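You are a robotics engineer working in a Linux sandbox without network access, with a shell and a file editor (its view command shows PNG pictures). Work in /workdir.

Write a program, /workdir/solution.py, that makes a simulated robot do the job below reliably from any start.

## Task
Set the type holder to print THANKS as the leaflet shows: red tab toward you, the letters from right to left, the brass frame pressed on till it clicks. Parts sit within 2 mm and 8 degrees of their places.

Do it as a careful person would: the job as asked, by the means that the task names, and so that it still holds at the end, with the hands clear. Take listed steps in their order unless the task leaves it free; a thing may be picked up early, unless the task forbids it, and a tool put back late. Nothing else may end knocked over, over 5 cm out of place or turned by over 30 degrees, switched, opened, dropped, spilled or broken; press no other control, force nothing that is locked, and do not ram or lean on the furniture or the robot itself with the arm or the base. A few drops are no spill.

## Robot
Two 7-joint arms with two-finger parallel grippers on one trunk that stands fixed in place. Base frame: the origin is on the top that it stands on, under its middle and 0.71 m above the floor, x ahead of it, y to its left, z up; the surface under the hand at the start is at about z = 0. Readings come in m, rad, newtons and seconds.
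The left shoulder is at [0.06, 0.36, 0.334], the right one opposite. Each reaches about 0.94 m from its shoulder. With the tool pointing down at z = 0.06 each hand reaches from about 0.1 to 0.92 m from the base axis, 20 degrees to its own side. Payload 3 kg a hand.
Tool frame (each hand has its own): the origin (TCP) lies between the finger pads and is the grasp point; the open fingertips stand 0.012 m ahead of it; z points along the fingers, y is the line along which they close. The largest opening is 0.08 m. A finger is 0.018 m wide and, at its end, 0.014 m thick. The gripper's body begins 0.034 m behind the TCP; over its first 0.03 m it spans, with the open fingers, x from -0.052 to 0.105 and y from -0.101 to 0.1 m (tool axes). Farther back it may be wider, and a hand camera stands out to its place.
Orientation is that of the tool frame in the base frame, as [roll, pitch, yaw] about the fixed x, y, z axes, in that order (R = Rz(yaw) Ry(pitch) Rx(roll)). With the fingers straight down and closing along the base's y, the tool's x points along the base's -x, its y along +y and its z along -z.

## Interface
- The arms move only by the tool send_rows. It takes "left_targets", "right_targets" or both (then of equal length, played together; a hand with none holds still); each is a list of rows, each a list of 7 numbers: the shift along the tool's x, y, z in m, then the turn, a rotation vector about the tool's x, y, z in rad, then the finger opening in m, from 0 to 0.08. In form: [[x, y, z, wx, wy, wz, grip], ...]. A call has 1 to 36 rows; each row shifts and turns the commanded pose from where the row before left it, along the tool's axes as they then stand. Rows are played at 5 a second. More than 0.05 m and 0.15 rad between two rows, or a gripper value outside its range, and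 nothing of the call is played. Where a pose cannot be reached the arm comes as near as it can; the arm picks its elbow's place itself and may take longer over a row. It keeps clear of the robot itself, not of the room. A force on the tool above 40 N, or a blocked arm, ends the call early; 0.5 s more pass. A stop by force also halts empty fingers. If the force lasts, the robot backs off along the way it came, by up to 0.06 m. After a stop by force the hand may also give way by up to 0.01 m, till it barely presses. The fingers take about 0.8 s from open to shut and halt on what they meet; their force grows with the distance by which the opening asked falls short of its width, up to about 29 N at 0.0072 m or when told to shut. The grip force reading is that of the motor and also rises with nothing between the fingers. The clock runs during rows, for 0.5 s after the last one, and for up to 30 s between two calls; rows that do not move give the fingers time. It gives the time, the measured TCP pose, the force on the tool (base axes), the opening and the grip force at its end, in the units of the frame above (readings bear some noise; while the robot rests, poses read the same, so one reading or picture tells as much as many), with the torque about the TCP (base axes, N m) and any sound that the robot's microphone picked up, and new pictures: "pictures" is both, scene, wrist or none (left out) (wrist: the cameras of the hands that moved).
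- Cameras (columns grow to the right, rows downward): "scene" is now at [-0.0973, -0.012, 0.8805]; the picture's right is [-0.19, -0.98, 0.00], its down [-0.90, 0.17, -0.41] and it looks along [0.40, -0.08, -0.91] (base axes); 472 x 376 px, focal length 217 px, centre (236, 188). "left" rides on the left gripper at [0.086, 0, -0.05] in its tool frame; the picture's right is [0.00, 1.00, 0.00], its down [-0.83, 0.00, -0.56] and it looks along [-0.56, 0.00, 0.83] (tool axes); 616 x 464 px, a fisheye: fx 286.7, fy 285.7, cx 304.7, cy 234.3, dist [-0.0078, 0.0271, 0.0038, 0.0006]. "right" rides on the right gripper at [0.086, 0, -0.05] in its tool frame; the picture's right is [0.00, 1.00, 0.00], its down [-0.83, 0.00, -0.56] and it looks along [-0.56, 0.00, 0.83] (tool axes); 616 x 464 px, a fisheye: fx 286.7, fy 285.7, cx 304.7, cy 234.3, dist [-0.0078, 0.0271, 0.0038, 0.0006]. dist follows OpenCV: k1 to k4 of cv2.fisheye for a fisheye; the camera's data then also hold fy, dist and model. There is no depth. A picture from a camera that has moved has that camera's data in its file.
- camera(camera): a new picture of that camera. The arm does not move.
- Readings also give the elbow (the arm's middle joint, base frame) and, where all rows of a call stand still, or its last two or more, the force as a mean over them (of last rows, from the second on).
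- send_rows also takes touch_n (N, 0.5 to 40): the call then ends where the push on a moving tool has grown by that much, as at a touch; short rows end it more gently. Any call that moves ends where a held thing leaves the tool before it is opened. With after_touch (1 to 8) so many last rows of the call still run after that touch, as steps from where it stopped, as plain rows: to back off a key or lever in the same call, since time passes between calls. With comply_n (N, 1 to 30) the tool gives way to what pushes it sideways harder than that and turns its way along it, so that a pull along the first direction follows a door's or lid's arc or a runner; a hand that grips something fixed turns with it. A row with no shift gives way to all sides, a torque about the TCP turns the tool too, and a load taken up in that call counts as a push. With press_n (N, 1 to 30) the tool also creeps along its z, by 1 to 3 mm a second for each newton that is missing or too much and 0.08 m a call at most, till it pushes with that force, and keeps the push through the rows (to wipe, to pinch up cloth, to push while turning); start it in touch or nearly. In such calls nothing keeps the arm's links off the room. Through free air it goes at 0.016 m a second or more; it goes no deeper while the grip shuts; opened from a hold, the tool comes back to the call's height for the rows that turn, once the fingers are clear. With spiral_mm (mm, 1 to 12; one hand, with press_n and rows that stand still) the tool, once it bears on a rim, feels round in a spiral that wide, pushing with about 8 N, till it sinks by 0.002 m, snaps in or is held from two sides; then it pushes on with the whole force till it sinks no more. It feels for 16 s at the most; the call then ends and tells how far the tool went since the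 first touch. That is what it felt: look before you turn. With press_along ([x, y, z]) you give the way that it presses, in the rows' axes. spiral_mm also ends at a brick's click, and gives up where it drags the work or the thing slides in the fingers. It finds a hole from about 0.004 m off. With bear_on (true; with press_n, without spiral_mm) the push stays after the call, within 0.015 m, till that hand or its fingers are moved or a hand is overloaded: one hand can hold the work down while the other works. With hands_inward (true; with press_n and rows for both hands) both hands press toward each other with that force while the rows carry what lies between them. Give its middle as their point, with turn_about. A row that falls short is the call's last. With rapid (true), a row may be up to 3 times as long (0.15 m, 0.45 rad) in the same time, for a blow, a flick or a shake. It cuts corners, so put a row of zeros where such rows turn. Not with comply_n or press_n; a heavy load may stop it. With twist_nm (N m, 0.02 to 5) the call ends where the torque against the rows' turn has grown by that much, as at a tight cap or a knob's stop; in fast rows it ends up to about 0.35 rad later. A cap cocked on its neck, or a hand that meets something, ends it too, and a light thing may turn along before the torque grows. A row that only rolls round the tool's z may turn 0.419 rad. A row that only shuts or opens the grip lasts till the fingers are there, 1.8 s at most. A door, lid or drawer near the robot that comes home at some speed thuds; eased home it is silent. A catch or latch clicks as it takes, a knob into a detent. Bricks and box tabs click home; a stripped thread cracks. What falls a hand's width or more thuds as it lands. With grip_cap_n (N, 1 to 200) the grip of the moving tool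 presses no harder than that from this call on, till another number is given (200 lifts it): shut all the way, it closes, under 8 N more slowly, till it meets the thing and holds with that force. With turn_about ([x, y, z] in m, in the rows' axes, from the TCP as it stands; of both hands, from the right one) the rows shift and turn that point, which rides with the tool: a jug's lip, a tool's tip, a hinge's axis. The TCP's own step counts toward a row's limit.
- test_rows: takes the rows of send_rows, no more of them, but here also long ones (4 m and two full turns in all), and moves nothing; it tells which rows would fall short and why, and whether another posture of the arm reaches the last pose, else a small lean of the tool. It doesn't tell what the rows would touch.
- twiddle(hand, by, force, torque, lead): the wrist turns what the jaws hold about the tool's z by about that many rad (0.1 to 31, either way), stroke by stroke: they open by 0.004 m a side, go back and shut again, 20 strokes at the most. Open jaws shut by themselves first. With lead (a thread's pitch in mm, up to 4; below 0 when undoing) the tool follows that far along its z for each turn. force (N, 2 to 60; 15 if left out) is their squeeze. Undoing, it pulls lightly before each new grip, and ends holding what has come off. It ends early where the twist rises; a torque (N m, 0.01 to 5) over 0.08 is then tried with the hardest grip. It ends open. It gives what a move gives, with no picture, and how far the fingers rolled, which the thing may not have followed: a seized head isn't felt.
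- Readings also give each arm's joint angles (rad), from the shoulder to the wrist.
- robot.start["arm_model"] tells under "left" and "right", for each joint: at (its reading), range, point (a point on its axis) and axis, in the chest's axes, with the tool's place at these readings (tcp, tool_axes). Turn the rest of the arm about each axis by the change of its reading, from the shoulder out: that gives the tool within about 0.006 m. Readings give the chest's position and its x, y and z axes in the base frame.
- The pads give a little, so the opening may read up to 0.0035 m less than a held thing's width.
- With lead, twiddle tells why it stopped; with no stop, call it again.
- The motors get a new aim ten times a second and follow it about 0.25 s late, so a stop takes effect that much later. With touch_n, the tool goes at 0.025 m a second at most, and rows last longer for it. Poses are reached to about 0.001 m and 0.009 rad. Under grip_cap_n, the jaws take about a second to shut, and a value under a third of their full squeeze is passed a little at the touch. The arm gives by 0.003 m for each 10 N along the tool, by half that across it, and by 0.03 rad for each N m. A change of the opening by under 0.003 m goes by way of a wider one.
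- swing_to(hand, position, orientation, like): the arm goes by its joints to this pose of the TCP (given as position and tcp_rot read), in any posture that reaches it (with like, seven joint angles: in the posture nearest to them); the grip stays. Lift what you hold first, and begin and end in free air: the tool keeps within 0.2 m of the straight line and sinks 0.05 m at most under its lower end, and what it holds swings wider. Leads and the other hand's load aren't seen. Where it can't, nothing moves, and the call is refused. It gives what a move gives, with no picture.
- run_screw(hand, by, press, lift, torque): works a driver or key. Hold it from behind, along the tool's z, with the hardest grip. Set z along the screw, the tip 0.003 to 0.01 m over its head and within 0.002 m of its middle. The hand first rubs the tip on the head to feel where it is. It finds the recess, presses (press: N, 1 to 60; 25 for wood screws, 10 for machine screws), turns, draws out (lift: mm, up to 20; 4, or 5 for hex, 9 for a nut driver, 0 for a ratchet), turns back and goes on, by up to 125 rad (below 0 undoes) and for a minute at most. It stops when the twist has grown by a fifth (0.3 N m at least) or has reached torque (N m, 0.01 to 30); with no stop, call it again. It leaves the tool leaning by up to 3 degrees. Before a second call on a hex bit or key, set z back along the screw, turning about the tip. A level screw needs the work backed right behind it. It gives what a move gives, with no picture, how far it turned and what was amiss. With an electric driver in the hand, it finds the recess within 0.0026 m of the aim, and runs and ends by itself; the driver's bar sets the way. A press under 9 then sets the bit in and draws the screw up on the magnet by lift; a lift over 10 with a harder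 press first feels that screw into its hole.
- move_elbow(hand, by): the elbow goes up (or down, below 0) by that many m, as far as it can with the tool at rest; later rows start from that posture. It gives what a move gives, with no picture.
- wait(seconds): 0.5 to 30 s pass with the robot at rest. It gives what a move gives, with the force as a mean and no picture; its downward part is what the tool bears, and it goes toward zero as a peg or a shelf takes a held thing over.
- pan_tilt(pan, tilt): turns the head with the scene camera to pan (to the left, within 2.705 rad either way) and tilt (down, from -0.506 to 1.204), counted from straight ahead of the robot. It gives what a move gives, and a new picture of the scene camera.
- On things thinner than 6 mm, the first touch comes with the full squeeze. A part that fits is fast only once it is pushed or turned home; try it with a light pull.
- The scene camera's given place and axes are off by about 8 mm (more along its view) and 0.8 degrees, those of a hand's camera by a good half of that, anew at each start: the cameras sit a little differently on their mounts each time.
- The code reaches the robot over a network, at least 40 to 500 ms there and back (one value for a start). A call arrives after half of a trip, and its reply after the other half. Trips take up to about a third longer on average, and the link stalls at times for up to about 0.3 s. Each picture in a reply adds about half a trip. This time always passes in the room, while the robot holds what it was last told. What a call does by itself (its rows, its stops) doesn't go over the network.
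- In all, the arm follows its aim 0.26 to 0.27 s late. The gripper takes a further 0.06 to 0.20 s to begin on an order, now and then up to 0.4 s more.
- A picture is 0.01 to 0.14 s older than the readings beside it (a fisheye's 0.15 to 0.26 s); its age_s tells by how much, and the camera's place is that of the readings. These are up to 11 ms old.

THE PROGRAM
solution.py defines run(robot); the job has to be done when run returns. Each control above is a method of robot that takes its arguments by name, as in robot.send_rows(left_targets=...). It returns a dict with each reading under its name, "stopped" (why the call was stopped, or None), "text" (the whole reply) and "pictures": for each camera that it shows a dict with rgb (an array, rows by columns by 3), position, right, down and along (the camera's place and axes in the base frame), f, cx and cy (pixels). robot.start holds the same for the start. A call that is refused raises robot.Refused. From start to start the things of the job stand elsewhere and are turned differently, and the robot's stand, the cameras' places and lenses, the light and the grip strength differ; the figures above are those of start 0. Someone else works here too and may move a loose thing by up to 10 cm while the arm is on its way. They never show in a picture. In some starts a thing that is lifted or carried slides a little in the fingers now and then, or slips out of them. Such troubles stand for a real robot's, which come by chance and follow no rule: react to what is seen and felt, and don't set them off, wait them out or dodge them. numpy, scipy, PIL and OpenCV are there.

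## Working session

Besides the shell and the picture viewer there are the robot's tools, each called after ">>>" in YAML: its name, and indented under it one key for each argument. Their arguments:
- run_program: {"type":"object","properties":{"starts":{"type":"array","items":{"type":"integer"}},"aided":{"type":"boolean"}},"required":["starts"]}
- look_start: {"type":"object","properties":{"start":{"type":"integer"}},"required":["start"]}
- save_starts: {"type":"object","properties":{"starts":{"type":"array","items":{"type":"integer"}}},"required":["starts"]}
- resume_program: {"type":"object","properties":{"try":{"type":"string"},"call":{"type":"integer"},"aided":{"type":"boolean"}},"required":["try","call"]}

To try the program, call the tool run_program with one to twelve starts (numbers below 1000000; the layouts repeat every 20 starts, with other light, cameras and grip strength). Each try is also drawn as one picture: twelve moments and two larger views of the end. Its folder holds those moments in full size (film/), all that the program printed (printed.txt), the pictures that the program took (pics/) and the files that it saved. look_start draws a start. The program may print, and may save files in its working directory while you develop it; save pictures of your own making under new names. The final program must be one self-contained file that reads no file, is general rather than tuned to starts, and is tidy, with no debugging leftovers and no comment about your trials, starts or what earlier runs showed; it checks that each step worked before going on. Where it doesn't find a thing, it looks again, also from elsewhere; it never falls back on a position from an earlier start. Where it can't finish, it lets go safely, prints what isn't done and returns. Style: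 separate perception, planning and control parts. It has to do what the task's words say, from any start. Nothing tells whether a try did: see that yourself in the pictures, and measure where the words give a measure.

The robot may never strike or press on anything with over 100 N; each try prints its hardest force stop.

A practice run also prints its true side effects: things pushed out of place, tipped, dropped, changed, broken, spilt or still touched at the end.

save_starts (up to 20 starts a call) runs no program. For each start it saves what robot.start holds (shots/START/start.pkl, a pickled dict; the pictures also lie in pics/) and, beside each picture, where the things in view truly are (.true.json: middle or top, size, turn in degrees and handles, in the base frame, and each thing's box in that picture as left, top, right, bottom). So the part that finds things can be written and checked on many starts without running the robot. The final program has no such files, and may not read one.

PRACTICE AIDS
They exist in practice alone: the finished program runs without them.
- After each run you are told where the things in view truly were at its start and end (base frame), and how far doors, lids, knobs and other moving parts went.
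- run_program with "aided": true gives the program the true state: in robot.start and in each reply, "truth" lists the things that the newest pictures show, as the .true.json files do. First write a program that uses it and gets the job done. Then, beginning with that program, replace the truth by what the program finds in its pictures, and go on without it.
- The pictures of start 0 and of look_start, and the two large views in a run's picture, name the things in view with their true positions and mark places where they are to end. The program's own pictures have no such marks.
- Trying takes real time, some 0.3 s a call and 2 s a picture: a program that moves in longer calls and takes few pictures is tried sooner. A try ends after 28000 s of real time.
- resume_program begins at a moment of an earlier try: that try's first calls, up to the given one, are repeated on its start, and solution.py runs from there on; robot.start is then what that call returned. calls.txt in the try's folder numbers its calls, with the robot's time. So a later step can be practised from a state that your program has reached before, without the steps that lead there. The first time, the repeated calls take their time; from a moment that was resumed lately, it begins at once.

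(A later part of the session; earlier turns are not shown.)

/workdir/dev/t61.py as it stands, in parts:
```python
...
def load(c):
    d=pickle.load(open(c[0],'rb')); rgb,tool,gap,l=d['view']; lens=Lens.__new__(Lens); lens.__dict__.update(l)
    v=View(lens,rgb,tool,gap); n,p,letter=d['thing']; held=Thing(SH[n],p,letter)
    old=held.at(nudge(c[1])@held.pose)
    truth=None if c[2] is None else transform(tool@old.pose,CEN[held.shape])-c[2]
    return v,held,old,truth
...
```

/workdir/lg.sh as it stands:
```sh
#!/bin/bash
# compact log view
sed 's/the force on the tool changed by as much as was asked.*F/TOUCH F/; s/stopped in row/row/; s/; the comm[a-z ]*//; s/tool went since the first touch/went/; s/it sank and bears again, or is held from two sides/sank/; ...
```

>>> run_program:
  starts: [9,10,11,12,13,14,15,16,18,19]
  aided: true

```text
start 9: the program ran to its end; ended at 606 s after 339 calls; force stops 0; side effects: none; picture: runs/058_start9/film.png
truly, at the start (base frame, m): type holder middle [0.307, -0.003, 0.023], turned -87.0 degrees; letter t block middle [0.503, 0.035, 0.014], turned -178.0 degrees; letter h block middle [0.325, -0.123, 0.026], turned 146.0 degrees; letter a block middle [0.296, 0.161, 0.012], turned -15.0 degrees; letter n block middle [0.474, 0.109, 0.026], turned -96.0 degrees; letter k block middle [0.395, 0.178, 0.016], turned 126.0 degrees; letter s block middle [0.431, -0.081, 0.026], turned 67.0 degrees; brass frame middle [0.22, 0.092, 0.02], turned 99.0 degrees; stamp leaflet middle [0.653, 0.221, 0.133], turned -96.0 degrees; olive gel pen cap middle [0.45, 0.164, 0.004], turned 81.0 degrees; phone stand middle [0.452, -0.223, 0.037], turned -114.0 degrees; plain twin-tip pen cap middle [0.372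, 0.262, 0.004], turned -142.0 degrees; sketching pencil guard middle [0.373, 0.309, 0.004], turned -90.0 degrees; long grey twin marker cap middle [0.363, 0.327, 0.012], turned -88.0 degrees; long black twin marker cap middle [0.362, 0.281, 0.004], turned -90.0 degrees; long fine liner cap middle [0.361, 0.3, 0.005], turned -90.0 degrees
truly, at the end (base frame, m): type holder middle [0.307, -0.003, 0.023], turned -87.0 degrees; letter t block middle [0.315, -0.062, 0.036], turned -87.0 degrees; letter h block middle [0.314, -0.038, 0.036], turned 93.0 degrees; letter a block middle [0.312, -0.015, 0.036], turned -87.0 degrees; letter n block middle [0.311, 0.009, 0.036], turned 93.0 degrees; letter k block middle [0.31, 0.032, 0.036], turned -87.0 degrees; letter s block middle [0.309, 0.055, 0.036], turned 94.0 degrees; brass frame middle [0.312, -0.003, 0.03], turned 93.0 degrees; pen holder middle [0.477, 0.575, 0.051], turned -84.0 degrees; grey rollerball pen middle [0.334, 0.565, 0.005], turned -92.0 degrees; wooden pen tray middle [0.285, -0.55, 0.012], turned 0.0 degrees; olive gel pen middle [0.333, 0.529, 0.004], turned -94.0 degrees; thick black marker middle [0.332, 0.503, 0.008], turned -97.0 degrees; aqua click pen middle [0.4, 0.506, 0.005], turned -104.0 degrees; black brush pen middle [0.373, 0.484, 0.005], turned -98.0 degrees; long double marker cap middle [0.302, 0.483, 0.006], turned 81.0 degrees
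truly, parts that move: right table drawer slides from 0 (shut) to 280 (open) mm: 0 at the start, 0 to 0 on the way, 0 at the end
Looking again: the frame is not held as it should be
Done: the holder is set for THANKS and the frame is on.

start 10: the program ran to its end; ended at 628 s after 341 calls; force stops 0; side effects: none; picture: runs/058_start10/film.png
truly, at the start (base frame, m): type holder middle [0.295, -0.04, 0.023], turned -90.0 degrees; letter t block middle [0.27, 0.081, 0.026], turned 135.0 degrees; letter h block middle [0.386, -0.117, 0.026], turned 97.0 degrees; letter a block middle [0.444, 0.099, 0.024], turned -129.0 degrees; letter n block middle [0.504, 0.076, 0.014], turned -43.0 degrees; letter k block middle [0.514, -0.009, 0.014], turned -80.0 degrees; letter s block middle [0.274, -0.152, 0.026], turned 33.0 degrees; brass frame middle [0.223, -0.04, 0.02], turned -90.0 degrees; stamp leaflet middle [0.683, 0.139, 0.133], turned -90.0 degrees; phone stand middle [0.452, -0.273, 0.037], turned -114.0 degrees; olive gel pen cap middle [0.45, 0.114, 0.004], turned 81.0 degrees; scribble pad middle [0.275, -0.335, 0.005], turned -94.0 degrees; plain twin-tip pen cap middle [0.372, 0.212, 0.004], turned -142.0 degrees; frosted gel pen cap middle [0.369, 0.137, 0.004], turned -102.0 degrees; sketching pencil guard middle [0.373, 0.259, 0.004], turned -90.0 degrees; long black twin marker cap middle [0.362, 0.231, 0.004], turned -90.0 degrees
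truly, at the end (base frame, m): type holder middle [0.295, -0.04, 0.023], turned -90.0 degrees; letter t block middle [0.3, -0.099, 0.036], turned -90.0 degrees; letter h block middle [0.3, -0.075, 0.036], turned 90.0 degrees; letter a block middle [0.3, -0.052, 0.036], turned -90.0 degrees; letter n block middle [0.3, -0.029, 0.036], turned -90.0 degrees; letter k block middle [0.3, -0.005, 0.036], turned -90.0 degrees; letter s block middle [0.3, 0.018, 0.036], turned 90.0 degrees; brass frame middle [0.21, -0.042, 0.02], turned -90.0 degrees; pen holder middle [0.477, 0.525, 0.051], turned -84.0 degrees; wooden pen tray middle [0.285, -0.6, 0.012], turned 0.0 degrees; grey rollerball pen middle [0.334, 0.515, 0.005], turned -92.0 degrees; olive gel pen middle [0.333, 0.479, 0.004], turned -94.0 degrees; thick black marker middle [0.332, 0.453, 0.008], turned -97.0 degrees; aqua click pen middle [0.4, 0.456, 0.005], turned -104.0 degrees; black brush pen middle [0.373, 0.434, 0.005], turned -98.0 degrees
truly, parts that move: right table drawer slides from 0 (shut) to 280 (open) mm: 0 at the start, 0 to 0 on the way, 0 at the end
Looking again: the block is not where it was
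Looking again: the frame is not held as it should be
Looking again: there is no way to take the frame
Looking again: there is no way to take the frame
Looking again: there is no way to take the frame
gave up

start 11: the program ran to its end; ended at 667 s after 310 calls; force stops 0; side effects: none; picture: runs/058_start11/film.png
truly, at the start (base frame, m): type holder middle [0.245, 0.01, 0.023], turned -90.0 degrees; letter t block middle [0.473, -0.095, 0.014], turned 155.0 degrees; letter a block middle [0.353, -0.013, 0.026], turned 158.0 degrees; letter n block middle [0.37, 0.16, 0.015], turned -142.0 degrees; letter k block middle [0.292, -0.145, 0.014], turned -64.0 degrees; letter s block middle [0.341, -0.08, 0.026], turned 178.0 degrees; brass frame middle [0.173, 0.01, 0.02], turned -90.0 degrees; stamp leaflet middle [0.581, 0.253, 0.133], turned -85.0 degrees; flask lid middle [0.717, -0.138, 0.147], turned -90.0 degrees; olive gel pen cap middle [0.4, 0.163, 0.004], turned 81.0 degrees; vacuum flask middle [0.717, -0.138, 0.073], turned -90.0 degrees; frosted glass bowl middle [0.693, -0.32, 0.021], turned -90.0 degrees; remote control middle [0.679, -0.192, 0.007], turned -99.0 degrees; phone stand middle [0.402, -0.223, 0.037], turned -114.0 degrees; plain twin-tip pen cap middle [0.322, 0.262, 0.004], turned -142.0 degrees; sketching pencil guard middle [0.323, 0.309, 0.004], turned -90.0 degrees
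truly, at the end (base frame, m): type holder middle [0.245, 0.01, 0.023], turned -90.0 degrees; letter t block middle [0.25, -0.049, 0.036], turned -90.0 degrees; letter h block middle [0.403, 0.039, 0.042], turned -49.0 degrees; letter a block middle [0.353, -0.013, 0.026], turned 158.0 degrees; letter n block middle [0.396, 0.045, 0.022], turned -40.0 degrees; letter k block middle [0.292, -0.145, 0.014], turned -64.0 degrees; letter s block middle [0.347, -0.096, 0.026], turned 105.0 degrees; brass frame middle [0.173, 0.01, 0.02], turned -90.0 degrees; pen holder middle [0.427, 0.576, 0.051], turned -83.0 degrees; grey rollerball pen middle [0.284, 0.565, 0.005], turned -92.0 degrees; aqua click pen middle [0.35, 0.506, 0.005], turned -104.0 degrees; olive gel pen middle [0.283, 0.529, 0.004], turned -94.0 degrees; thick black marker middle [0.282, 0.503, 0.008], turned -97.0 degrees; wooden pen tray middle [0.235, -0.55, 0.012], turned 0.0 degrees; black brush pen middle [0.323, 0.484, 0.005], turned -98.0 degrees; black double marker middle [0.317, 0.472, 0.005], turned -99.0 degrees
truly, parts that move: pen button slides from 0 (shut) to 5 (open) mm: -0 at the start, -0 to -0 on the way, -0 at the end
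Looking again: the block is not where it was
Looking again: the block is not where it was
Looking again: the block is not where it was
Looking again: there is no way to take the block
Looking again: the H is not to be seen
Looking again: the H is not to be seen
gave up

start 12: the program ran to its end; ended at 810 s after 467 calls; force stops 0; side effects: none; picture: runs/058_start12/film.png
truly, at the start (base frame, m): type holder middle [0.32, -0.117, 0.023], turned -87.0 degrees; letter t block middle [0.462, -0.155, 0.012], turned 168.0 degrees; letter h block middle [0.518, -0.115, 0.014], turned 113.0 degrees; letter a block middle [0.511, 0.114, 0.014], turned 72.0 degrees; letter n block middle [0.227, 0.129, 0.026], turned 171.0 degrees; letter k block middle [0.436, 0.082, 0.026], turned 175.0 degrees; letter s block middle [0.501, 0.027, 0.014], turned 58.0 degrees; brass frame middle [0.223, 0.01, 0.02], turned -90.0 degrees; stamp leaflet middle [0.656, 0.149, 0.133], turned -92.0 degrees; flask lid middle [0.767, -0.138, 0.147], turned -90.0 degrees; olive gel pen cap middle [0.45, 0.164, 0.004], turned 81.0 degrees; phone stand middle [0.452, -0.223, 0.037], turned -114.0 degrees; letter l block middle [0.443, -0.02, 0.026], turned -90.0 degrees; frosted gel pen cap middle [0.369, 0.187, 0.004], turned -102.0 degrees; frosted glass bowl middle [0.743, -0.32, 0.021], turned -90.0 degrees; letter e block middle [0.38, 0.04, 0.026], turned -90.0 degrees
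truly, at the end (base frame, m): type holder middle [0.312, -0.045, 0.023], turned -90.0 degrees; letter t block middle [0.317, -0.103, 0.036], turned -90.0 degrees; letter h block middle [0.317, -0.08, 0.036], turned -89.0 degrees; letter a block middle [0.317, -0.056, 0.036], turned -89.0 degrees; letter n block middle [0.316, -0.033, 0.036], turned 91.0 degrees; letter k block middle [0.316, -0.01, 0.036], turned -89.0 degrees; letter s block middle [0.316, 0.013, 0.036], turned -89.0 degrees; brass frame middle [0.317, -0.045, 0.03], turned 90.0 degrees; pen holder middle [0.477, 0.576, 0.051], turned -83.0 degrees; grey rollerball pen middle [0.334, 0.565, 0.005], turned -92.0 degrees; wooden pen tray middle [0.285, -0.55, 0.012], turned 0.0 degrees; olive gel pen middle [0.333, 0.529, 0.004], turned -94.0 degrees; thick black marker middle [0.332, 0.503, 0.008], turned -97.0 degrees; aqua click pen middle [0.4, 0.506, 0.005], turned -104.0 degrees; black brush pen middle [0.373, 0.484, 0.005], turned -98.0 degrees; long double marker cap middle [0.302, 0.483, 0.006], turned 81.0 degrees
truly, parts that move: pen button slides from 0 (shut) to 5 (open) mm: -0 at the start, -0 to -0 on the way, -0 at the end; right table drawer slides from 0 (shut) to 280 (open) mm: 0 at the start, 0 to 0 on the way, 0 at the end
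Looking again: the frame is not held as it should be
Looking again: the frame is not held as it should be
Done: the holder is set for THANKS and the frame is on.

start 13: the program ran to its end; ended at 818 s after 465 calls; force stops 0; side effects: none; picture: runs/058_start13/film.png
truly, at the start (base frame, m): type holder middle [0.313, 0.086, 0.023], turned -92.0 degrees; letter t block middle [0.403, 0.155, 0.026], turned -2.0 degrees; letter h block middle [0.395, 0.243, 0.012], turned 14.0 degrees; letter a block middle [0.504, 0.277, 0.014], turned 175.0 degrees; letter n block middle [0.46, 0.295, 0.012], turned 162.0 degrees; letter k block middle [0.513, -0.01, 0.018], turned -119.0 degrees; letter s block middle [0.392, -0.016, 0.026], turned 81.0 degrees; brass frame middle [0.241, 0.088, 0.02], turned -92.0 degrees; flask lid middle [0.767, -0.038, 0.147], turned -90.0 degrees; stamp leaflet middle [0.652, 0.292, 0.133], turned -87.0 degrees; phone stand middle [0.452, -0.123, 0.037], turned -114.0 degrees; long grey twin marker cap middle [0.363, 0.427, 0.012], turned -88.0 degrees; vacuum flask middle [0.767, -0.038, 0.073], turned -90.0 degrees; sketching pencil guard middle [0.373, 0.409, 0.004], turned -90.0 degrees; blue gel pen cap middle [0.35, 0.415, 0.009], turned -89.0 degrees; plain twin-tip pen cap middle [0.372, 0.362, 0.004], turned -142.0 degrees
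truly, at the end (base frame, m): type holder middle [0.312, 0.086, 0.023], turned -92.0 degrees; letter t block middle [0.315, 0.027, 0.036], turned -92.0 degrees; letter h block middle [0.316, 0.05, 0.036], turned -92.0 degrees; letter a block middle [0.317, 0.073, 0.036], turned -92.0 degrees; letter n block middle [0.318, 0.097, 0.036], turned 88.0 degrees; letter k block middle [0.319, 0.12, 0.036], turned -92.0 degrees; letter s block middle [0.32, 0.144, 0.036], turned 88.0 degrees; brass frame middle [0.317, 0.085, 0.03], turned -92.0 degrees; pen holder middle [0.477, 0.675, 0.051], turned -84.0 degrees; thick black marker middle [0.332, 0.603, 0.008], turned -97.0 degrees; black double marker middle [0.367, 0.572, 0.005], turned -99.0 degrees; long double marker cap middle [0.302, 0.583, 0.006], turned 81.0 degrees; black brush pen middle [0.373, 0.584, 0.005], turned -98.0 degrees; peach gel pen middle [0.346, 0.565, 0.005], turned -99.0 degrees; olive gel pen middle [0.333, 0.629, 0.004], turned -94.0 degrees; grey twin-tip pen middle [0.337, 0.556, 0.004], turned -100.0 degrees
truly, parts that move: pen button slides from 0 (shut) to 5 (open) mm: -0 at the start, -0 to -0 on the way, -0 at the end
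Looking again: the block is not where it was
Looking again: the frame is not held as it should be
Looking again: the frame is not held as it should be
Done: the holder is set for THANKS and the frame is on.

start 14: the program ran to its end; ended at 749 s after 388 calls; force stops 0; side effects: none; picture: runs/058_start14/film.png
truly, at the start (base frame, m): type holder middle [0.305, -0.001, 0.023], turned -92.0 degrees; letter t block middle [0.51, 0.037, 0.018], turned 72.0 degrees; letter h block middle [0.262, -0.121, 0.026], turned 19.0 degrees; letter a block middle [0.331, 0.166, 0.012], turned 157.0 degrees; letter n block middle [0.405, 0.187, 0.014], turned 103.0 degrees; letter k block middle [0.341, -0.124, 0.026], turned -66.0 degrees; letter s block middle [0.455, 0.095, 0.026], turned 111.0 degrees; brass frame middle [0.233, 0.002, 0.02], turned -92.0 degrees; stamp leaflet middle [0.653, 0.178, 0.133], turned -89.0 degrees; flask lid middle [0.767, -0.138, 0.147], turned -90.0 degrees; phone stand middle [0.452, -0.223, 0.037], turned -114.0 degrees; pen holder middle [0.477, 0.575, 0.051], turned -84.0 degrees; vacuum flask middle [0.767, -0.138, 0.073], turned -90.0 degrees; long grey twin marker cap middle [0.363, 0.327, 0.012], turned -88.0 degrees; charcoal pencil guard middle [0.369, 0.343, 0.004], turned -88.0 degrees; letter l block middle [0.452, -0.037, 0.026], turned -92.0 degrees
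truly, at the end (base frame, m): type holder middle [0.305, -0.001, 0.023], turned -92.0 degrees; letter t block middle [0.308, -0.06, 0.036], turned -92.0 degrees; letter h block middle [0.309, -0.036, 0.036], turned 88.0 degrees; letter a block middle [0.31, -0.013, 0.036], turned -92.0 degrees; letter n block middle [0.31, 0.01, 0.036], turned 88.0 degrees; letter k block middle [0.31, 0.033, 0.036], turned -91.0 degrees; letter s block middle [0.312, 0.057, 0.036], turned 88.0 degrees; brass frame middle [0.31, -0.001, 0.03], turned 89.0 degrees; pen holder middle [0.477, 0.575, 0.051], turned -84.0 degrees; grey rollerball pen middle [0.334, 0.565, 0.005], turned -92.0 degrees; wooden pen tray middle [0.285, -0.55, 0.012], turned 0.0 degrees; olive gel pen middle [0.333, 0.529, 0.004], turned -94.0 degrees; thick black marker middle [0.332, 0.503, 0.008], turned -97.0 degrees; aqua click pen middle [0.4, 0.506, 0.005], turned -104.0 degrees; black brush pen middle [0.373, 0.484, 0.005], turned -98.0 degrees; black double marker middle [0.367, 0.472, 0.005], turned -99.0 degrees
truly, parts that move: pen button slides from 0 (shut) to 5 (open) mm: -0 at the start, -0 to -0 on the way, -0 at the end; right table drawer slides from 0 (shut) to 280 (open) mm: 0 at the start, 0 to 0 on the way, 0 at the end
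Looking again: the frame is not held as it should be
Looking again: the frame is not held as it should be
Done: the holder is set for THANKS and the frame is on.

start 15: the program ran to its end; ended at 1167 s after 522 calls; force stops 0; side effects: none; picture: runs/058_start15/film.png
truly, at the start (base frame, m): type holder middle [0.295, -0.09, 0.023], turned -90.0 degrees; letter t block middle [0.491, 0.071, 0.012], turned 177.0 degrees; letter h block middle [0.353, -0.105, 0.026], turned 166.0 degrees; letter a block middle [0.501, -0.078, 0.014], turned 42.0 degrees; letter n block middle [0.385, 0.059, 0.014], turned 28.0 degrees; letter k block middle [0.522, -0.152, 0.014], turned 78.0 degrees; letter s block middle [0.357, -0.209, 0.026], turned 153.0 degrees; brass frame middle [0.223, -0.09, 0.02], turned -90.0 degrees; stamp leaflet middle [0.653, 0.136, 0.133], turned -84.0 degrees; phone stand middle [0.452, -0.323, 0.037], turned -114.0 degrees; olive gel pen cap middle [0.449, 0.064, 0.004], turned 81.0 degrees; frosted gel pen cap middle [0.369, 0.087, 0.004], turned -102.0 degrees; plain twin-tip pen cap middle [0.372, 0.162, 0.004], turned -142.0 degrees; letter e block middle [0.38, -0.06, 0.026], turned -90.0 degrees; peach gel pen cap middle [0.357, 0.144, 0.005], turned -170.0 degrees; thick marker cap middle [0.342, 0.113, 0.007], turned -125.0 degrees
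truly, at the end (base frame, m): type holder middle [0.294, -0.09, 0.023], turned -89.0 degrees; letter t block middle [0.3, -0.148, 0.036], turned -89.0 degrees; letter h block middle [0.299, -0.125, 0.036], turned 91.0 degrees; letter a block middle [0.299, -0.101, 0.036], turned -89.0 degrees; letter n block middle [0.299, -0.078, 0.036], turned 91.0 degrees; letter k block middle [0.299, -0.055, 0.036], turned -90.0 degrees; letter s block middle [0.298, -0.031, 0.036], turned -89.0 degrees; brass frame middle [0.299, -0.09, 0.03], turned -89.0 degrees; wooden pen tray middle [0.285, -0.65, 0.012], turned 0.0 degrees; pen holder middle [0.477, 0.476, 0.051], turned -83.0 degrees; sponge middle [0.27, 0.74, 0.016]; grey rollerball pen middle [0.334, 0.465, 0.005], turned -92.0 degrees; olive gel pen middle [0.333, 0.429, 0.004], turned -94.0 degrees
Looking again: the block is not where it was
Looking again: the block is not where it was
Looking again: the block is not where it was
Looking again: the frame is not held as it should be
Looking again: the frame is not held as it should be
Done: the holder is set for THANKS and the frame is on.

start 16: the program ran to its end; ended at 796 s after 417 calls; force stops 0; side effects: none; picture: runs/058_start16/film.png
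truly, at the start (base frame, m): type holder middle [0.232, -0.055, 0.023], turned -87.0 degrees; letter t block middle [0.312, -0.177, 0.026], turned 11.0 degrees; letter h block middle [0.409, -0.209, 0.01], turned 122.0 degrees; letter a block middle [0.373, 0.144, 0.01], turned 31.0 degrees; letter n block middle [0.489, -0.146, 0.014], turned 0.0 degrees; letter k block middle [0.473, -0.105, 0.014], turned -105.0 degrees; letter s block middle [0.262, 0.056, 0.026], turned -7.0 degrees; brass frame middle [0.16, -0.058, 0.02], turned -87.0 degrees; stamp leaflet middle [0.595, 0.194, 0.133], turned -79.0 degrees; olive gel pen cap middle [0.4, 0.114, 0.004], turned 81.0 degrees; flask lid middle [0.717, -0.188, 0.147], turned -90.0 degrees; letter l block middle [0.381, -0.078, 0.026], turned -87.0 degrees; letter e block middle [0.316, -0.021, 0.026], turned -87.0 degrees; frosted gel pen cap middle [0.319, 0.137, 0.004], turned -102.0 degrees; vacuum flask middle [0.717, -0.188, 0.073], turned -90.0 degrees; phone stand middle [0.402, -0.273, 0.037], turned -114.0 degrees
truly, at the end (base frame, m): type holder middle [0.231, -0.053, 0.023], turned -89.0 degrees; letter t block middle [0.237, -0.111, 0.036], turned -89.0 degrees; letter h block middle [0.237, -0.088, 0.036], turned -89.0 degrees; letter a block middle [0.236, -0.064, 0.036], turned -88.0 degrees; letter n block middle [0.235, -0.041, 0.036], turned 91.0 degrees; letter k block middle [0.235, -0.018, 0.036], turned -89.0 degrees; letter s block middle [0.235, 0.006, 0.036], turned 91.0 degrees; brass frame middle [0.236, -0.053, 0.03], turned -89.0 degrees; pen holder middle [0.427, 0.526, 0.051], turned -83.0 degrees; wooden pen tray middle [0.235, -0.6, 0.012], turned 0.0 degrees; grey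 rollerball pen middle [0.284, 0.515, 0.005], turned -92.0 degrees; aqua click pen middle [0.35, 0.456, 0.005], turned -104.0 degrees; wiping cloth middle [0.475, -0.62, 0.001], its own corners [[0.376, -0.512, 0.001], [0.365, -0.705, 0.003], [0.561, -0.719, 0.004], [0.573, -0.525, 0.003]], 100% lying open; thick black marker middle [0.282, 0.453, 0.008], turned -97.0 degrees; black brush pen middle [0.323, 0.434, 0.005], turned -98.0 degrees
Looking again: the frame is not held as it should be
Looking again: the frame is not held as it should be
Done: the holder is set for THANKS and the frame is on.

start 18: the program ran to its end; ended at 832 s after 373 calls; force stops 0; side effects: none; picture: runs/058_start18/film.png
truly, at the start (base frame, m): type holder middle [0.295, 0.01, 0.023], turned -90.0 degrees; letter t block middle [0.361, 0.171, 0.012], turned -26.0 degrees; letter h block middle [0.422, 0.095, 0.026], turned 39.0 degrees; letter a block middle [0.446, -0.145, 0.01], turned 133.0 degrees; letter n block middle [0.392, -0.115, 0.026], turned -17.0 degrees; letter k block middle [0.298, -0.153, 0.014], turned -55.0 degrees; letter s block middle [0.499, 0.018, 0.018], turned 114.0 degrees; brass frame middle [0.223, 0.01, 0.02], turned -90.0 degrees; phone stand middle [0.452, -0.223, 0.037], turned -114.0 degrees; stamp leaflet middle [0.648, 0.219, 0.133], turned -94.0 degrees; flask lid middle [0.767, -0.138, 0.147], turned -90.0 degrees; letter l block middle [0.443, -0.02, 0.026], turned -90.0 degrees; olive gel pen cap middle [0.45, 0.164, 0.004], turned 81.0 degrees; scribble pad middle [0.275, -0.285, 0.005], turned -94.0 degrees; plain twin-tip pen cap middle [0.372, 0.262, 0.004], turned -142.0 degrees; frosted gel pen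 cap middle [0.37, 0.19, 0.004], turned -97.0 degrees
truly, at the end (base frame, m): type holder middle [0.295, 0.01, 0.023], turned -90.0 degrees; letter t block middle [0.3, -0.049, 0.036], turned -90.0 degrees; letter h block middle [0.3, -0.025, 0.036], turned 90.0 degrees; letter a block middle [0.3, -0.002, 0.036], turned -90.0 degrees; letter n block middle [0.3, 0.022, 0.036], turned -89.0 degrees; letter k block middle [0.3, 0.045, 0.036], turned -90.0 degrees; letter s block middle [0.3, 0.068, 0.036], turned 90.0 degrees; brass frame middle [0.3, 0.01, 0.03], turned -90.0 degrees; pen holder middle [0.477, 0.575, 0.051], turned -84.0 degrees; grey rollerball pen middle [0.334, 0.565, 0.005], turned -92.0 degrees; wooden pen tray middle [0.285, -0.55, 0.012], turned 0.0 degrees; olive gel pen middle [0.333, 0.529, 0.004], turned -94.0 degrees; thick black marker middle [0.332, 0.503, 0.008], turned -97.0 degrees; aqua click pen middle [0.4, 0.506, 0.005], turned -104.0 degrees; black brush pen middle [0.373, 0.484, 0.005], turned -98.0 degrees; long double marker cap middle [0.302, 0.483, 0.006], turned 81.0 degrees
truly, parts that move: pen button slides from 0 (shut) to 5 (open) mm: -0 at the start, -0 to -0 on the way, -0 at the end
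Looking again: the block is not where it was
Looking again: the frame is not held as it should be
Done: the holder is set for THANKS and the frame is on.

start 19: the program ran to its end; ended at 634 s after 369 calls; force stops 0; side effects: none; picture: runs/058_start19/film.png
truly, at the start (base frame, m): type holder middle [0.287, 0.001, 0.023], turned -88.0 degrees; letter t block middle [0.273, -0.129, 0.026], turned 149.0 degrees; letter h block middle [0.518, -0.113, 0.014], turned 45.0 degrees; letter a block middle [0.402, -0.14, 0.014], turned -100.0 degrees; letter n block middle [0.27, 0.119, 0.026], turned -147.0 degrees; letter k block middle [0.522, 0.0, 0.014], turned -131.0 degrees; letter s block middle [0.408, 0.117, 0.026], turned -27.0 degrees; brass frame middle [0.216, -0.001, 0.02], turned -88.0 degrees; flask lid middle [0.767, -0.138, 0.147], turned -90.0 degrees; phone stand middle [0.452, -0.223, 0.037], turned -114.0 degrees; vacuum flask middle [0.767, -0.138, 0.073], turned -90.0 degrees; remote control middle [0.729, -0.192, 0.007], turned -99.0 degrees; frosted glass bowl middle [0.743, -0.32, 0.021], turned -90.0 degrees; stamp leaflet middle [0.667, 0.132, 0.133], turned -92.0 degrees; letter l block middle [0.436, -0.025, 0.026], turned -88.0 degrees; long grey twin marker cap middle [0.363, 0.327, 0.012], turned -88.0 degrees
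truly, at the end (base frame, m): type holder middle [0.287, 0.001, 0.023], turned -88.0 degrees; letter t block middle [0.294, -0.058, 0.036], turned -89.0 degrees; letter h block middle [0.293, -0.035, 0.036], turned 92.0 degrees; letter a block middle [0.293, -0.011, 0.036], turned -89.0 degrees; letter n block middle [0.292, 0.013, 0.036], turned 92.0 degrees; letter k block middle [0.291, 0.036, 0.036], turned -88.0 degrees; letter s block middle [0.291, 0.059, 0.036], turned -89.0 degrees; brass frame middle [0.292, 0.001, 0.03], turned 91.0 degrees; pen holder middle [0.477, 0.576, 0.051], turned -83.0 degrees; grey rollerball pen middle [0.334, 0.565, 0.005], turned -92.0 degrees; wooden pen tray middle [0.285, -0.55, 0.012], turned 0.0 degrees; olive gel pen middle [0.333, 0.529, 0.004], turned -94.0 degrees; thick black marker middle [0.332, 0.503, 0.008], turned -97.0 degrees; aqua click pen middle [0.4, 0.506, 0.005], turned -104.0 degrees; black brush pen middle [0.373, 0.484, 0.005], turned -98.0 degrees; long double marker cap middle [0.302, 0.483, 0.006], turned 81.0 degrees
truly, parts that move: pen button slides from 0 (shut) to 5 (open) mm: -0 at the start, -0 to -0 on the way, -0 at the end
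Looking again: the frame is not held as it should be
Looking again: the frame is not held as it should be
Done: the holder is set for THANKS and the frame is on.
```

```bash
cd /workdir && echo == 11; ./lg.sh 058_start11 260 | grep -vE "test:|frame_is_on" | head -70; echo == 10;  ./lg.sh 058_start10 220 | tail -22
```

```text
== 11
[55 88s] SCENE filled set() holder [250.1,9.9,34.0] -89.9 frame [173.0,9.8,26.5] t0 None@371,159,13t95 None@196,-165,15t179 E@330,40,24t0 A@353,-13,24t0 K@292,-145,12t0 L@393,-20,24t0 S@341,-80,24t0 T@473,-95,12t0
[59 120s] PLAN block T tilt0 right c0.7 w20/32 y66p-5>y180p-5 SEAT
[60 122s]   v1 again block 0.86 [-0.3,0.6,0] [0,0,-0.5] truth letter t [0.3,-0.4,0] tilt 0
[68 134s]   v2 held 0.97 [-0.3,-0.3,3.5] [-0.1,2.1,0.1] gap 19.1 truth letter t [0.5,0.6,0.1] tilt 2
[68 134s]   v3 again holder 0.96 [-0.1,0.6,0] [0,0,-0.2] truth type hol [5.7,0,-0.1] tilt 0
[74 143s]   >> row 17 (right hand): TOUCH F [[-0.9,-1.3,0]]
[74 143s]   felt True [0.3,0.1,0.3]
[77 146s]   v4 again holder 0.98 [-0.2,-0.3,0] [0,0,0.2] truth type hol [5.4,0.2,-0.1] tilt 0
[77 146s]   pocket 0 ('T',(0.5))
[80 154s]   v5 again block 0.44 [0.1,0,-0.5] [2.6,-7.0,-0.4] truth letter n [-0.1,-0.1,-2.1] tilt 97
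[87 176s] PLAN block None tilt95 right c3.6 w28/33 y42p6>y43p18 lean12 rest103 at [389.7,40.3] later 1.2
[88 178s]   v6 again block 0.41 [1.0,0.4,-0.6] [0.9,2.8,0.4] truth letter n [-0.5,-1.4,-2.1] tilt 97
[97 191s]   >> row 18 (right hand): TOUCH F [[0.2,-0.2,1.3]]
[100 194s]   v7 again block 0.42 [-6.4,-0.8,-3.3] [-1.2,-4.9,1.1] truth letter n [-0.7,-1.0,2.0] tilt 90
[105 207s]   v8 again block 0.40 [-1.0,0.5,2.4] [-0.6,0.1,1.2] truth letter n [-1.5,1.5,2.0] tilt 90
[111 219s] PLAN block None tilt101 left c1.2 w20/32 y-50p-26>y0p51 lean24 rest0 at [389.9,-94.7] later 0.7
[112 220s] TROUBLE the block is not where it was
[112 220s]   v9 again block FAILED truth letter n [-1.5,1.5,2.0] tilt 90
[140 273s] SCENE filled {0} holder [250.2,10.1,34.0] -90.0 frame [173.0,10.0,26.5] t0 None@397,44,22t92 None@196,-164,16t179 E@330,40,24t0 A@353,-13,24t0 S@341,-80,24t0 L@393,-20,24t0 K@292,-145,12t0
[143 301s]   v10 again block 0.91 [0,0.4,0] [-0.9,-1.8,0.9] truth letter n [-0.3,0.3,0] tilt 90
[143 301s]   READ None -> N
[150 319s] PLAN block None tilt179 right c0.6 w20/32 y84p36>y165p-26 lean16 rest103 at [344.5,115.4] later 1.3
[151 320s] TROUBLE the block is not where it was
[151 320s]   v11 again block FAILED truth letter h [-58.7,-6.2,0] tilt 180
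[180 372s] SCENE filled {0} holder [250.1,10.2,34.0] -90.0 frame [173.0,10.0,26.5] t0 None@255,-158,16t180 None@397,44,22t92 E@330,40,24t0 A@353,-13,24t0 K@292,-145,12t0 L@393,-20,24t0 S@341,-80,24t0 None@212,-36,20t93
[187 422s]   STRAIGHTENED [134,-17,-103,163,-5,35,-142] -> [30,4,10,162,26,37,-164]
[188 422s] PLAN block None tilt180 right c1.8 w26/38 y180p-25>y105p49 lean16 rest90 at [404.8,40.3] later 1.9
[189 424s]   v12 again block 0.92 [0.1,-0.1,0] [-0.1,-0.9,0] truth letter h [0.2,0.6,-0.3] tilt 180
[197 436s]   >> row 3 (right hand): TOUCH F [[0.6,0.8,1.9]]
[200 440s]   v13 again block 0.47 [0,1.6,0.3] [0.1,0.1,-0.3] truth letter n [7.9,-7.3,-0.2] tilt 90
[203 444s] TROUBLE the block is not where it was
[203 444s]   v14 again block FAILED truth letter n [7.9,-7.3,-0.2] tilt 90
[210 464s] PLAN block None tilt90 right c1.7 w20/32 y105p-30>y105p56 lean4 rest0 at [389.8,85.3] later 0.7
[211 465s] TROUBLE the block is not where it was
[211 465s]   v15 again block FAILED truth letter n [7.9,-7.3,-0.2] tilt 90
[239 515s] SCENE filled {0} holder [250.0,10.1,33.9] -89.9 frame [173.0,9.9,26.4] t0 E@330,40,24t0 K@292,-145,12t0 L@393,-20,24t0 A@353,-13,24t0 S@341,-80,24t0 None@212,-34,26t101
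[243 537s] PLAN block S tilt0 right c0.0 w20/32 y88p-0>y15p0 lean0 rest0 at [344.8,-94.7] later 0.7
[244 538s]   v16 again block 0.84 [0.5,-0.3,0] [0,0,-1.5] truth letter s [0.5,-0.2,0] tilt 0
[252 552s]   >> row 15 (right hand): TOUCH F [[0.3,0,-0.2]]
[255 556s]   v17 again block 0.87 [1.6,1.3,0] [0,0,0] truth letter s [-0.6,0,-0.1] tilt 0
[255 556s] TROUBLE there is no way to take the block
[284 610s] SCENE filled {0} holder [250.0,10.0,33.9] -89.9 frame [173.0,10.1,26.5] t0 E@330,40,24t0 L@393,-18,24t0 A@353,-13,24t0 S@347,-96,24t0 K@292,-145,12t0
[284 610s] TROUBLE the H is not to be seen
[310 667s] SCENE filled {0} holder [250.0,9.9,33.9] -89.9 frame [172.9,9.7,26.4] t0 E@330,40,24t0 A@353,-13,24t0 K@292,-145,12t0 L@393,-20,24t0 S@347,-96,24t0
[310 667s] TROUBLE the H is not to be seen
== 10
[231 409s]   v25 held 0.87 [-0.1,0.3,-0.7] [-0.1,0.3,0.1] gap 19.5 truth letter s [0.4,-0.7,0.4] tilt 2
[231 409s]   v26 again holder 0.93 [0.6,0.7,0] [0,0,0.3] truth type hol [5.4,-0.6,-0.1] tilt 0
[237 419s]   >> row 19 (left hand): TOUCH F [[-0.6,0.2,-0.2]]
[237 419s]   felt True [0.1,-0.5,0.3]
[240 422s]   v27 again holder 0.84 [0.1,-0.1,0] [0,0,-0.1] truth type hol [5.3,-0.6,-0.1] tilt 0
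[240 422s]   pocket 5 ('S',(1.1))
[246 433s] PLAN frame None tilt0 right c1.6 w54/66 y90p0>y90p0 SEAT
[247 435s]   v28 again frame 0.79 [1.5,-0.1,0] [0,0,-0.1] truth brass fr [-0.2,1.0,-0.5] tilt 0
[252 441s]   grip gap 53.7 of 54.0/66 F 17.9 [1.2,-0.8,0.2] at [222.5,-9.6,29.2] hold [30.0,0,2.0] truth brass fr [0.4,1.0,-0.5] tilt 0
[253 442s]   grip gap 53.7 of 54.0/66 F 18.1 [0.1,-0.4,-2.4] at [221.0,-10.0,73.0] hold [30.0,0,2.0] truth brass fr [-0.1,0.7,0.1] tilt 1
[255 444s]   grip gap 53.7 of 54.0/66 F 17.3 [0.1,1.0,-1.9] at [222.3,-12.6,81.5] hold [30.0,0,2.0] truth brass fr [0.4,1.0,-0.1] tilt 1
[255 444s]   v29 held 0.67 [0,0.2,-0.4] [0,-0.9,-0.2] gap 53.7 truth brass fr [0.3,1.1,-0.2] tilt 1
[255 444s]   v30 again holder 0.84 [-0.4,-0.2,0] [0,0,0] truth type hol [5.1,-0.2,-0.1] tilt 0
[259 450s] DROPPED 0.62 [-29.9,-0.7,42.8]
[259 450s]   grip gap 44.7 of 54.0/66 F 0.0 [0.6,-0.5,-0.4] at [271.5,-13.8,113.2] hold [30.0,0,2.0] truth brass fr [61.4,-1.0,83.4] tilt 180
[259 450s] TROUBLE the frame is not held as it should be
[289 501s] SCENE filled {0,1,2,3,4,5} holder [299.9,-40.3,33.9] -90.0 frame [210.9,-42.0,10.5] t177 E@380,-10,24t0 L@443,-70,24t0
[289 501s] TROUBLE there is no way to take the frame
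[315 572s] SCENE filled {0,1,2,3,4,5} holder [299.9,-40.0,34.0] -90.1 frame [211.0,-41.6,11.2] t176 E@380,-10,24t0 L@443,-70,24t0
[315 572s] TROUBLE there is no way to take the frame
[341 628s] SCENE filled {0,1,2,3,4,5} holder [299.8,-40.0,34.0] -90.0 frame [210.9,-41.7,10.4] t176 E@380,-10,24t0 L@443,-68,24t10
[341 628s] TROUBLE there is no way to take the frame
```

```bash
cd /workdir && cat src/g_blocks.py; cd dev; python - <<'E'
import pickle,numpy as np
d=pickle.load(open('/workdir/runs/058_start11/p188.pkl','rb'))
print([(l,(p[:3,3]*1e3).round().tolist()) for p,l in d['blocks']])
E
ls /workdir/runs/0[45]*/sv*.pkl | wc -l
```

```text
# =============================================================================
# Perception: letter blocks
# =============================================================================
def turns_of(tilts, ways, yaw_step, yaw_range=360):
    """Turns of a block: tipped by each tilt about each level way of its own, then yawed."""
    return [turn(z=yaw * DEG) @ turn(*(tilt * DEG * np.array([np.cos(way * DEG), np.sin(way * DEG)])))
            for tilt in tilts for way in ways for yaw in range(0, yaw_range, yaw_step)]


UPRIGHT_TURNS = turns_of([0], [0], 10, 180)
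RESTING_TURNS = (UPRIGHT_TURNS + turns_of([90], [90], 10) + turns_of([103], [0], 10)
                 + turns_of([180], [0], 10, 180) + turns_of([30], [0, 45, 90, 135], 20))
OTHER_TURNS = turns_of([45, 65, 90, 120, 150], [0, 45, 90, 135], 20)
SMALL_TURNS = [turn(*(np.array(angles) * DEG)) for angles in itertools.product((-9, 0, 9), repeat=3)]
FACE = Grid((0, 0), 9 * MM, 0.75 * MM).cells(LETTER_LEVEL)
FACE_PRINTS = {(letter, quarter): np.rot90(ramp(gap_to_strokes(letter, FACE), 1.2 * MM, -0.6 * MM), quarter)
               for letter in STROKES for quarter in range(4)}


def read_letter(block, views, others=()):
    """The block with its letter, turned to suit it, and how sure that is (None if unseen)."""
    points = transform(block.pose, FACE)
    total = weights = 0
    for view in views:
        eye = transform(inverse(block.pose), view.eye) - LETTER_LEVEL * UP
        if unit(eye)[2] > 0.4:
            seen = view.sees(points.reshape(-1, 3), others).reshape(FACE.shape[:2])
            weight = seen * (unit(eye)[2] ** 3 / (eye @ eye))
            total = total + weight * sample(view.cues[..., RED].copy(), view.project(points))
            weights = weights + weight
    if np.mean(weights > 0) < 0.8:
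        return block, None
    red = (total / (weights + 1e-9))[weights > 0]
    scores = {key: unit(red - red.mean()) @ unit(face[weights > 0] - face[weights > 0].mean())
              for key, face in FACE_PRINTS.items()}
    letter, quarter = max(scores, key=scores.get)
    score = scores[letter, quarter] * ramp(red.std(), 0.05, 0.15)
    # The face of a lying block is often partly covered, which makes one letter look like another.
    if score < (0.65 if tilt_of(block.pose) < 55 * DEG else 0.86):
        return Thing(BLOCK, block.pose), score
    return Thing(BLOCK, block.pose @ turn(z=quarter * np.pi / 2), letter), score


def block_score(block, views, others=()):
    """How well edges and colours of the pictures bear the block out, up to 1."""
    points = transform(block.pose, WOOD_SPOTS)
    cues = np.vstack([sample(view.cues, view.project(points[view.sees(points, [block, *others])]))
                      for view in views])
    wooden = np.minimum(cues[:, WOOD] + cues[:, BRASS], 1).mean() if len(cues) else 1
    return agreement(block, views, others) * ramp(wooden, 0.3, 0.9)


def refine_block(block, views, others=(), prior=LOOSE):
    """(score, block) with the edges fitted and the letter read where it shows."""
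    block = fit(block, views, prior, others, (3, 2, 2))
    block, sureness = read_letter(block, views, others)
    block = fit(block, views, prior, others, (3, 2, 2))
    block, sureness = read_letter(block, views, others)
    factor = 0.9 if sureness is None else 0.6 + 0.4 * ramp(sureness, 0.3, 0.85)
    return block_score(block, views, others) * factor, block


def nearest_views(point, views, count):
    around = point + corners(box(24, 24, 20))
    usable = [view for view in views if view.sees(around).mean() > 0.8]
    return sorted(usable, key=lambda view: np.linalg.norm(view.eye - point))[:count]


def find_block(near, views, others=(), span=12 * MM):
    """(score, block) for the block that best explains the pictures near a point."""
    views = nearest_views(near, views, 6)
    best = (0, None)
    if len(views) < 2:
        return best
    lifts = np.arange(-12, 12.1, 2.5) * MM
    for turns, count, enough in ((UPRIGHT_TURNS, 1, 0.6), (RESTING_TURNS, 5, 0.6), (OTHER_TURNS, 4, 0)):
        tried = []
        for _, guess in sweep(BLOCK, turns, near, views, span, lifts):
            if len(tried) < count and all(turn_between(guess, other) > 25 * DEG for other in tried):
                tried.append(guess)
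        for guess in tried:
            closer = [small @ guess.pose for small in SMALL_TURNS]
            guess = sweep(BLOCK, closer, guess.position, views, 3 * MM, lifts[3:-3])[0][1]
            best = max(best, refine_block(guess, views, others), key=lambda pair: pair[0])
        if best[0] > enough and (turns is not UPRIGHT_TURNS or best[1].letter):
            break
    return best


def turn_between(first, second):
    """The angle between two things that look the same after a half turn."""
    return min(np.linalg.norm(offset(first.pose, second.pose @ turn(z=half))[3:]) for half in (0, np.pi))


def block_seeds(points, cues, views, grid, taken):
    """Places that may hold a block, likeliest first: raised warm edges, or wood off the board.

    taken holds the heights of what is known already.
    """
    warm = (cues[:, RED] + cues[:, WOOD] > 0.35) & (points[:, 2] > 15 * MM) & (points[:, 2] < 70 * MM)
    top = grid.highest(points[warm])
    wood = (mean_cues(views, grid, 12 * MM)[..., WOOD] > 0.7) & (grid.grown(taken, 4 * MM) == 0)
    raised, heights, wood = (cv2.GaussianBlur(layer.astype(np.float32), (0, 0), 7 * MM / grid.cell)
                             for layer in (top > 0, top, wood))
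    strength = raised + 0.5 * wood
    peaks = (strength == ndimage.maximum_filter(strength, int(16 * MM / grid.cell))) & (strength > 0.06)
    level = np.where(raised > 0.03, heights / (raised + 1e-9) - 10 * MM, 0)
    order = sorted(map(tuple, np.argwhere(peaks)), key=lambda peak: -strength[peak])
    return np.reshape([grid.place(peak, max(level[peak], 13 * MM)) for peak in order], (-1, 3))


[(None, [255.0, -158.0, 16.0]), ('E', [330.0, 40.0, 24.0]), ('A', [353.0, -13.0, 24.0]), ('K', [292.0, -145.0, 12.0]), ('L', [393.0, -20.0, 24.0]), ('S', [341.0, -80.0, 24.0]), (None, [212.0, -36.0, 20.0])]
231
```

```bash
cd /workdir/dev && cat > t67.py <<'E'
import glob,re,pickle,numpy as np,os
out=[]
for f in sorted(glob.glob('/workdir/runs/0[345]*/log.txt')):
    k=0
    for l in open(f):
        if 'SCENE' not in l: continue
        k+=1; p=f[:-7]+('sv.pkl' if k==1 else f'sv{k}.pkl')
        B=re.findall(r'None@(-?\d+),(-?\d+),(-?\d+)t(\d+)',l)
        if not B or not os.path.exists(p): continue
        tr=pickle.load(open(p,'rb'))['truth']; T=[np.array(t['centre'])*1e3 for n,t in tr.items() if 'block' in n]
        if not T: continue
        g=[b for b in B if min(np.linalg.norm(np.array(b[:3],float)-t) for t in T)>9]
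        out.append((p,B,g))
        if g: print(p[14:],g,len(B))
print(len(out)); pickle.dump(out,open('/tmp/t67.pkl','wb'))
E
python t67.py
```

```text
031_start59/sv2.pkl [('262', '-29', '20', '94')] 1
032_start59/sv2.pkl [('264', '39', '25', '93')] 3
040_start80/sv3.pkl [('200', '-98', '28', '95')] 2
040_start80/sv5.pkl [('201', '-103', '29', '97')] 3
040_start82/sv3.pkl [('212', '117', '26', '94')] 2
041_start91/sv3.pkl [('212', '-47', '21', '94')] 3
041_start91/sv4.pkl [('203', '13', '25', '95')] 2
041_start91/sv5.pkl [('214', '-56', '18', '88')] 2
041_start93/sv3.pkl [('280', '114', '28', '95')] 3
041_start94/sv6.pkl [('274', '32', '21', '92')] 3
041_start98/sv5.pkl [('262', '-32', '28', '97')] 2
041_start98/sv10.pkl [('262', '-31', '28', '99')] 2
041_start98/sv11.pkl [('262', '-57', '26', '94')] 2
041_start98/sv13.pkl [('262', '77', '22', '93')] 2
041_start99/sv3.pkl [('255', '-48', '19', '93'), ('253', '62', '24', '94')] 3
043_start98/sv3.pkl [('262', '-41', '28', '94')] 1
058_start11/sv3.pkl [('212', '-36', '20', '93')] 3
058_start11/sv4.pkl [('212', '-34', '26', '101')] 1
058_start14/sv.pkl [('273', '31', '20', '94')] 2
178
```

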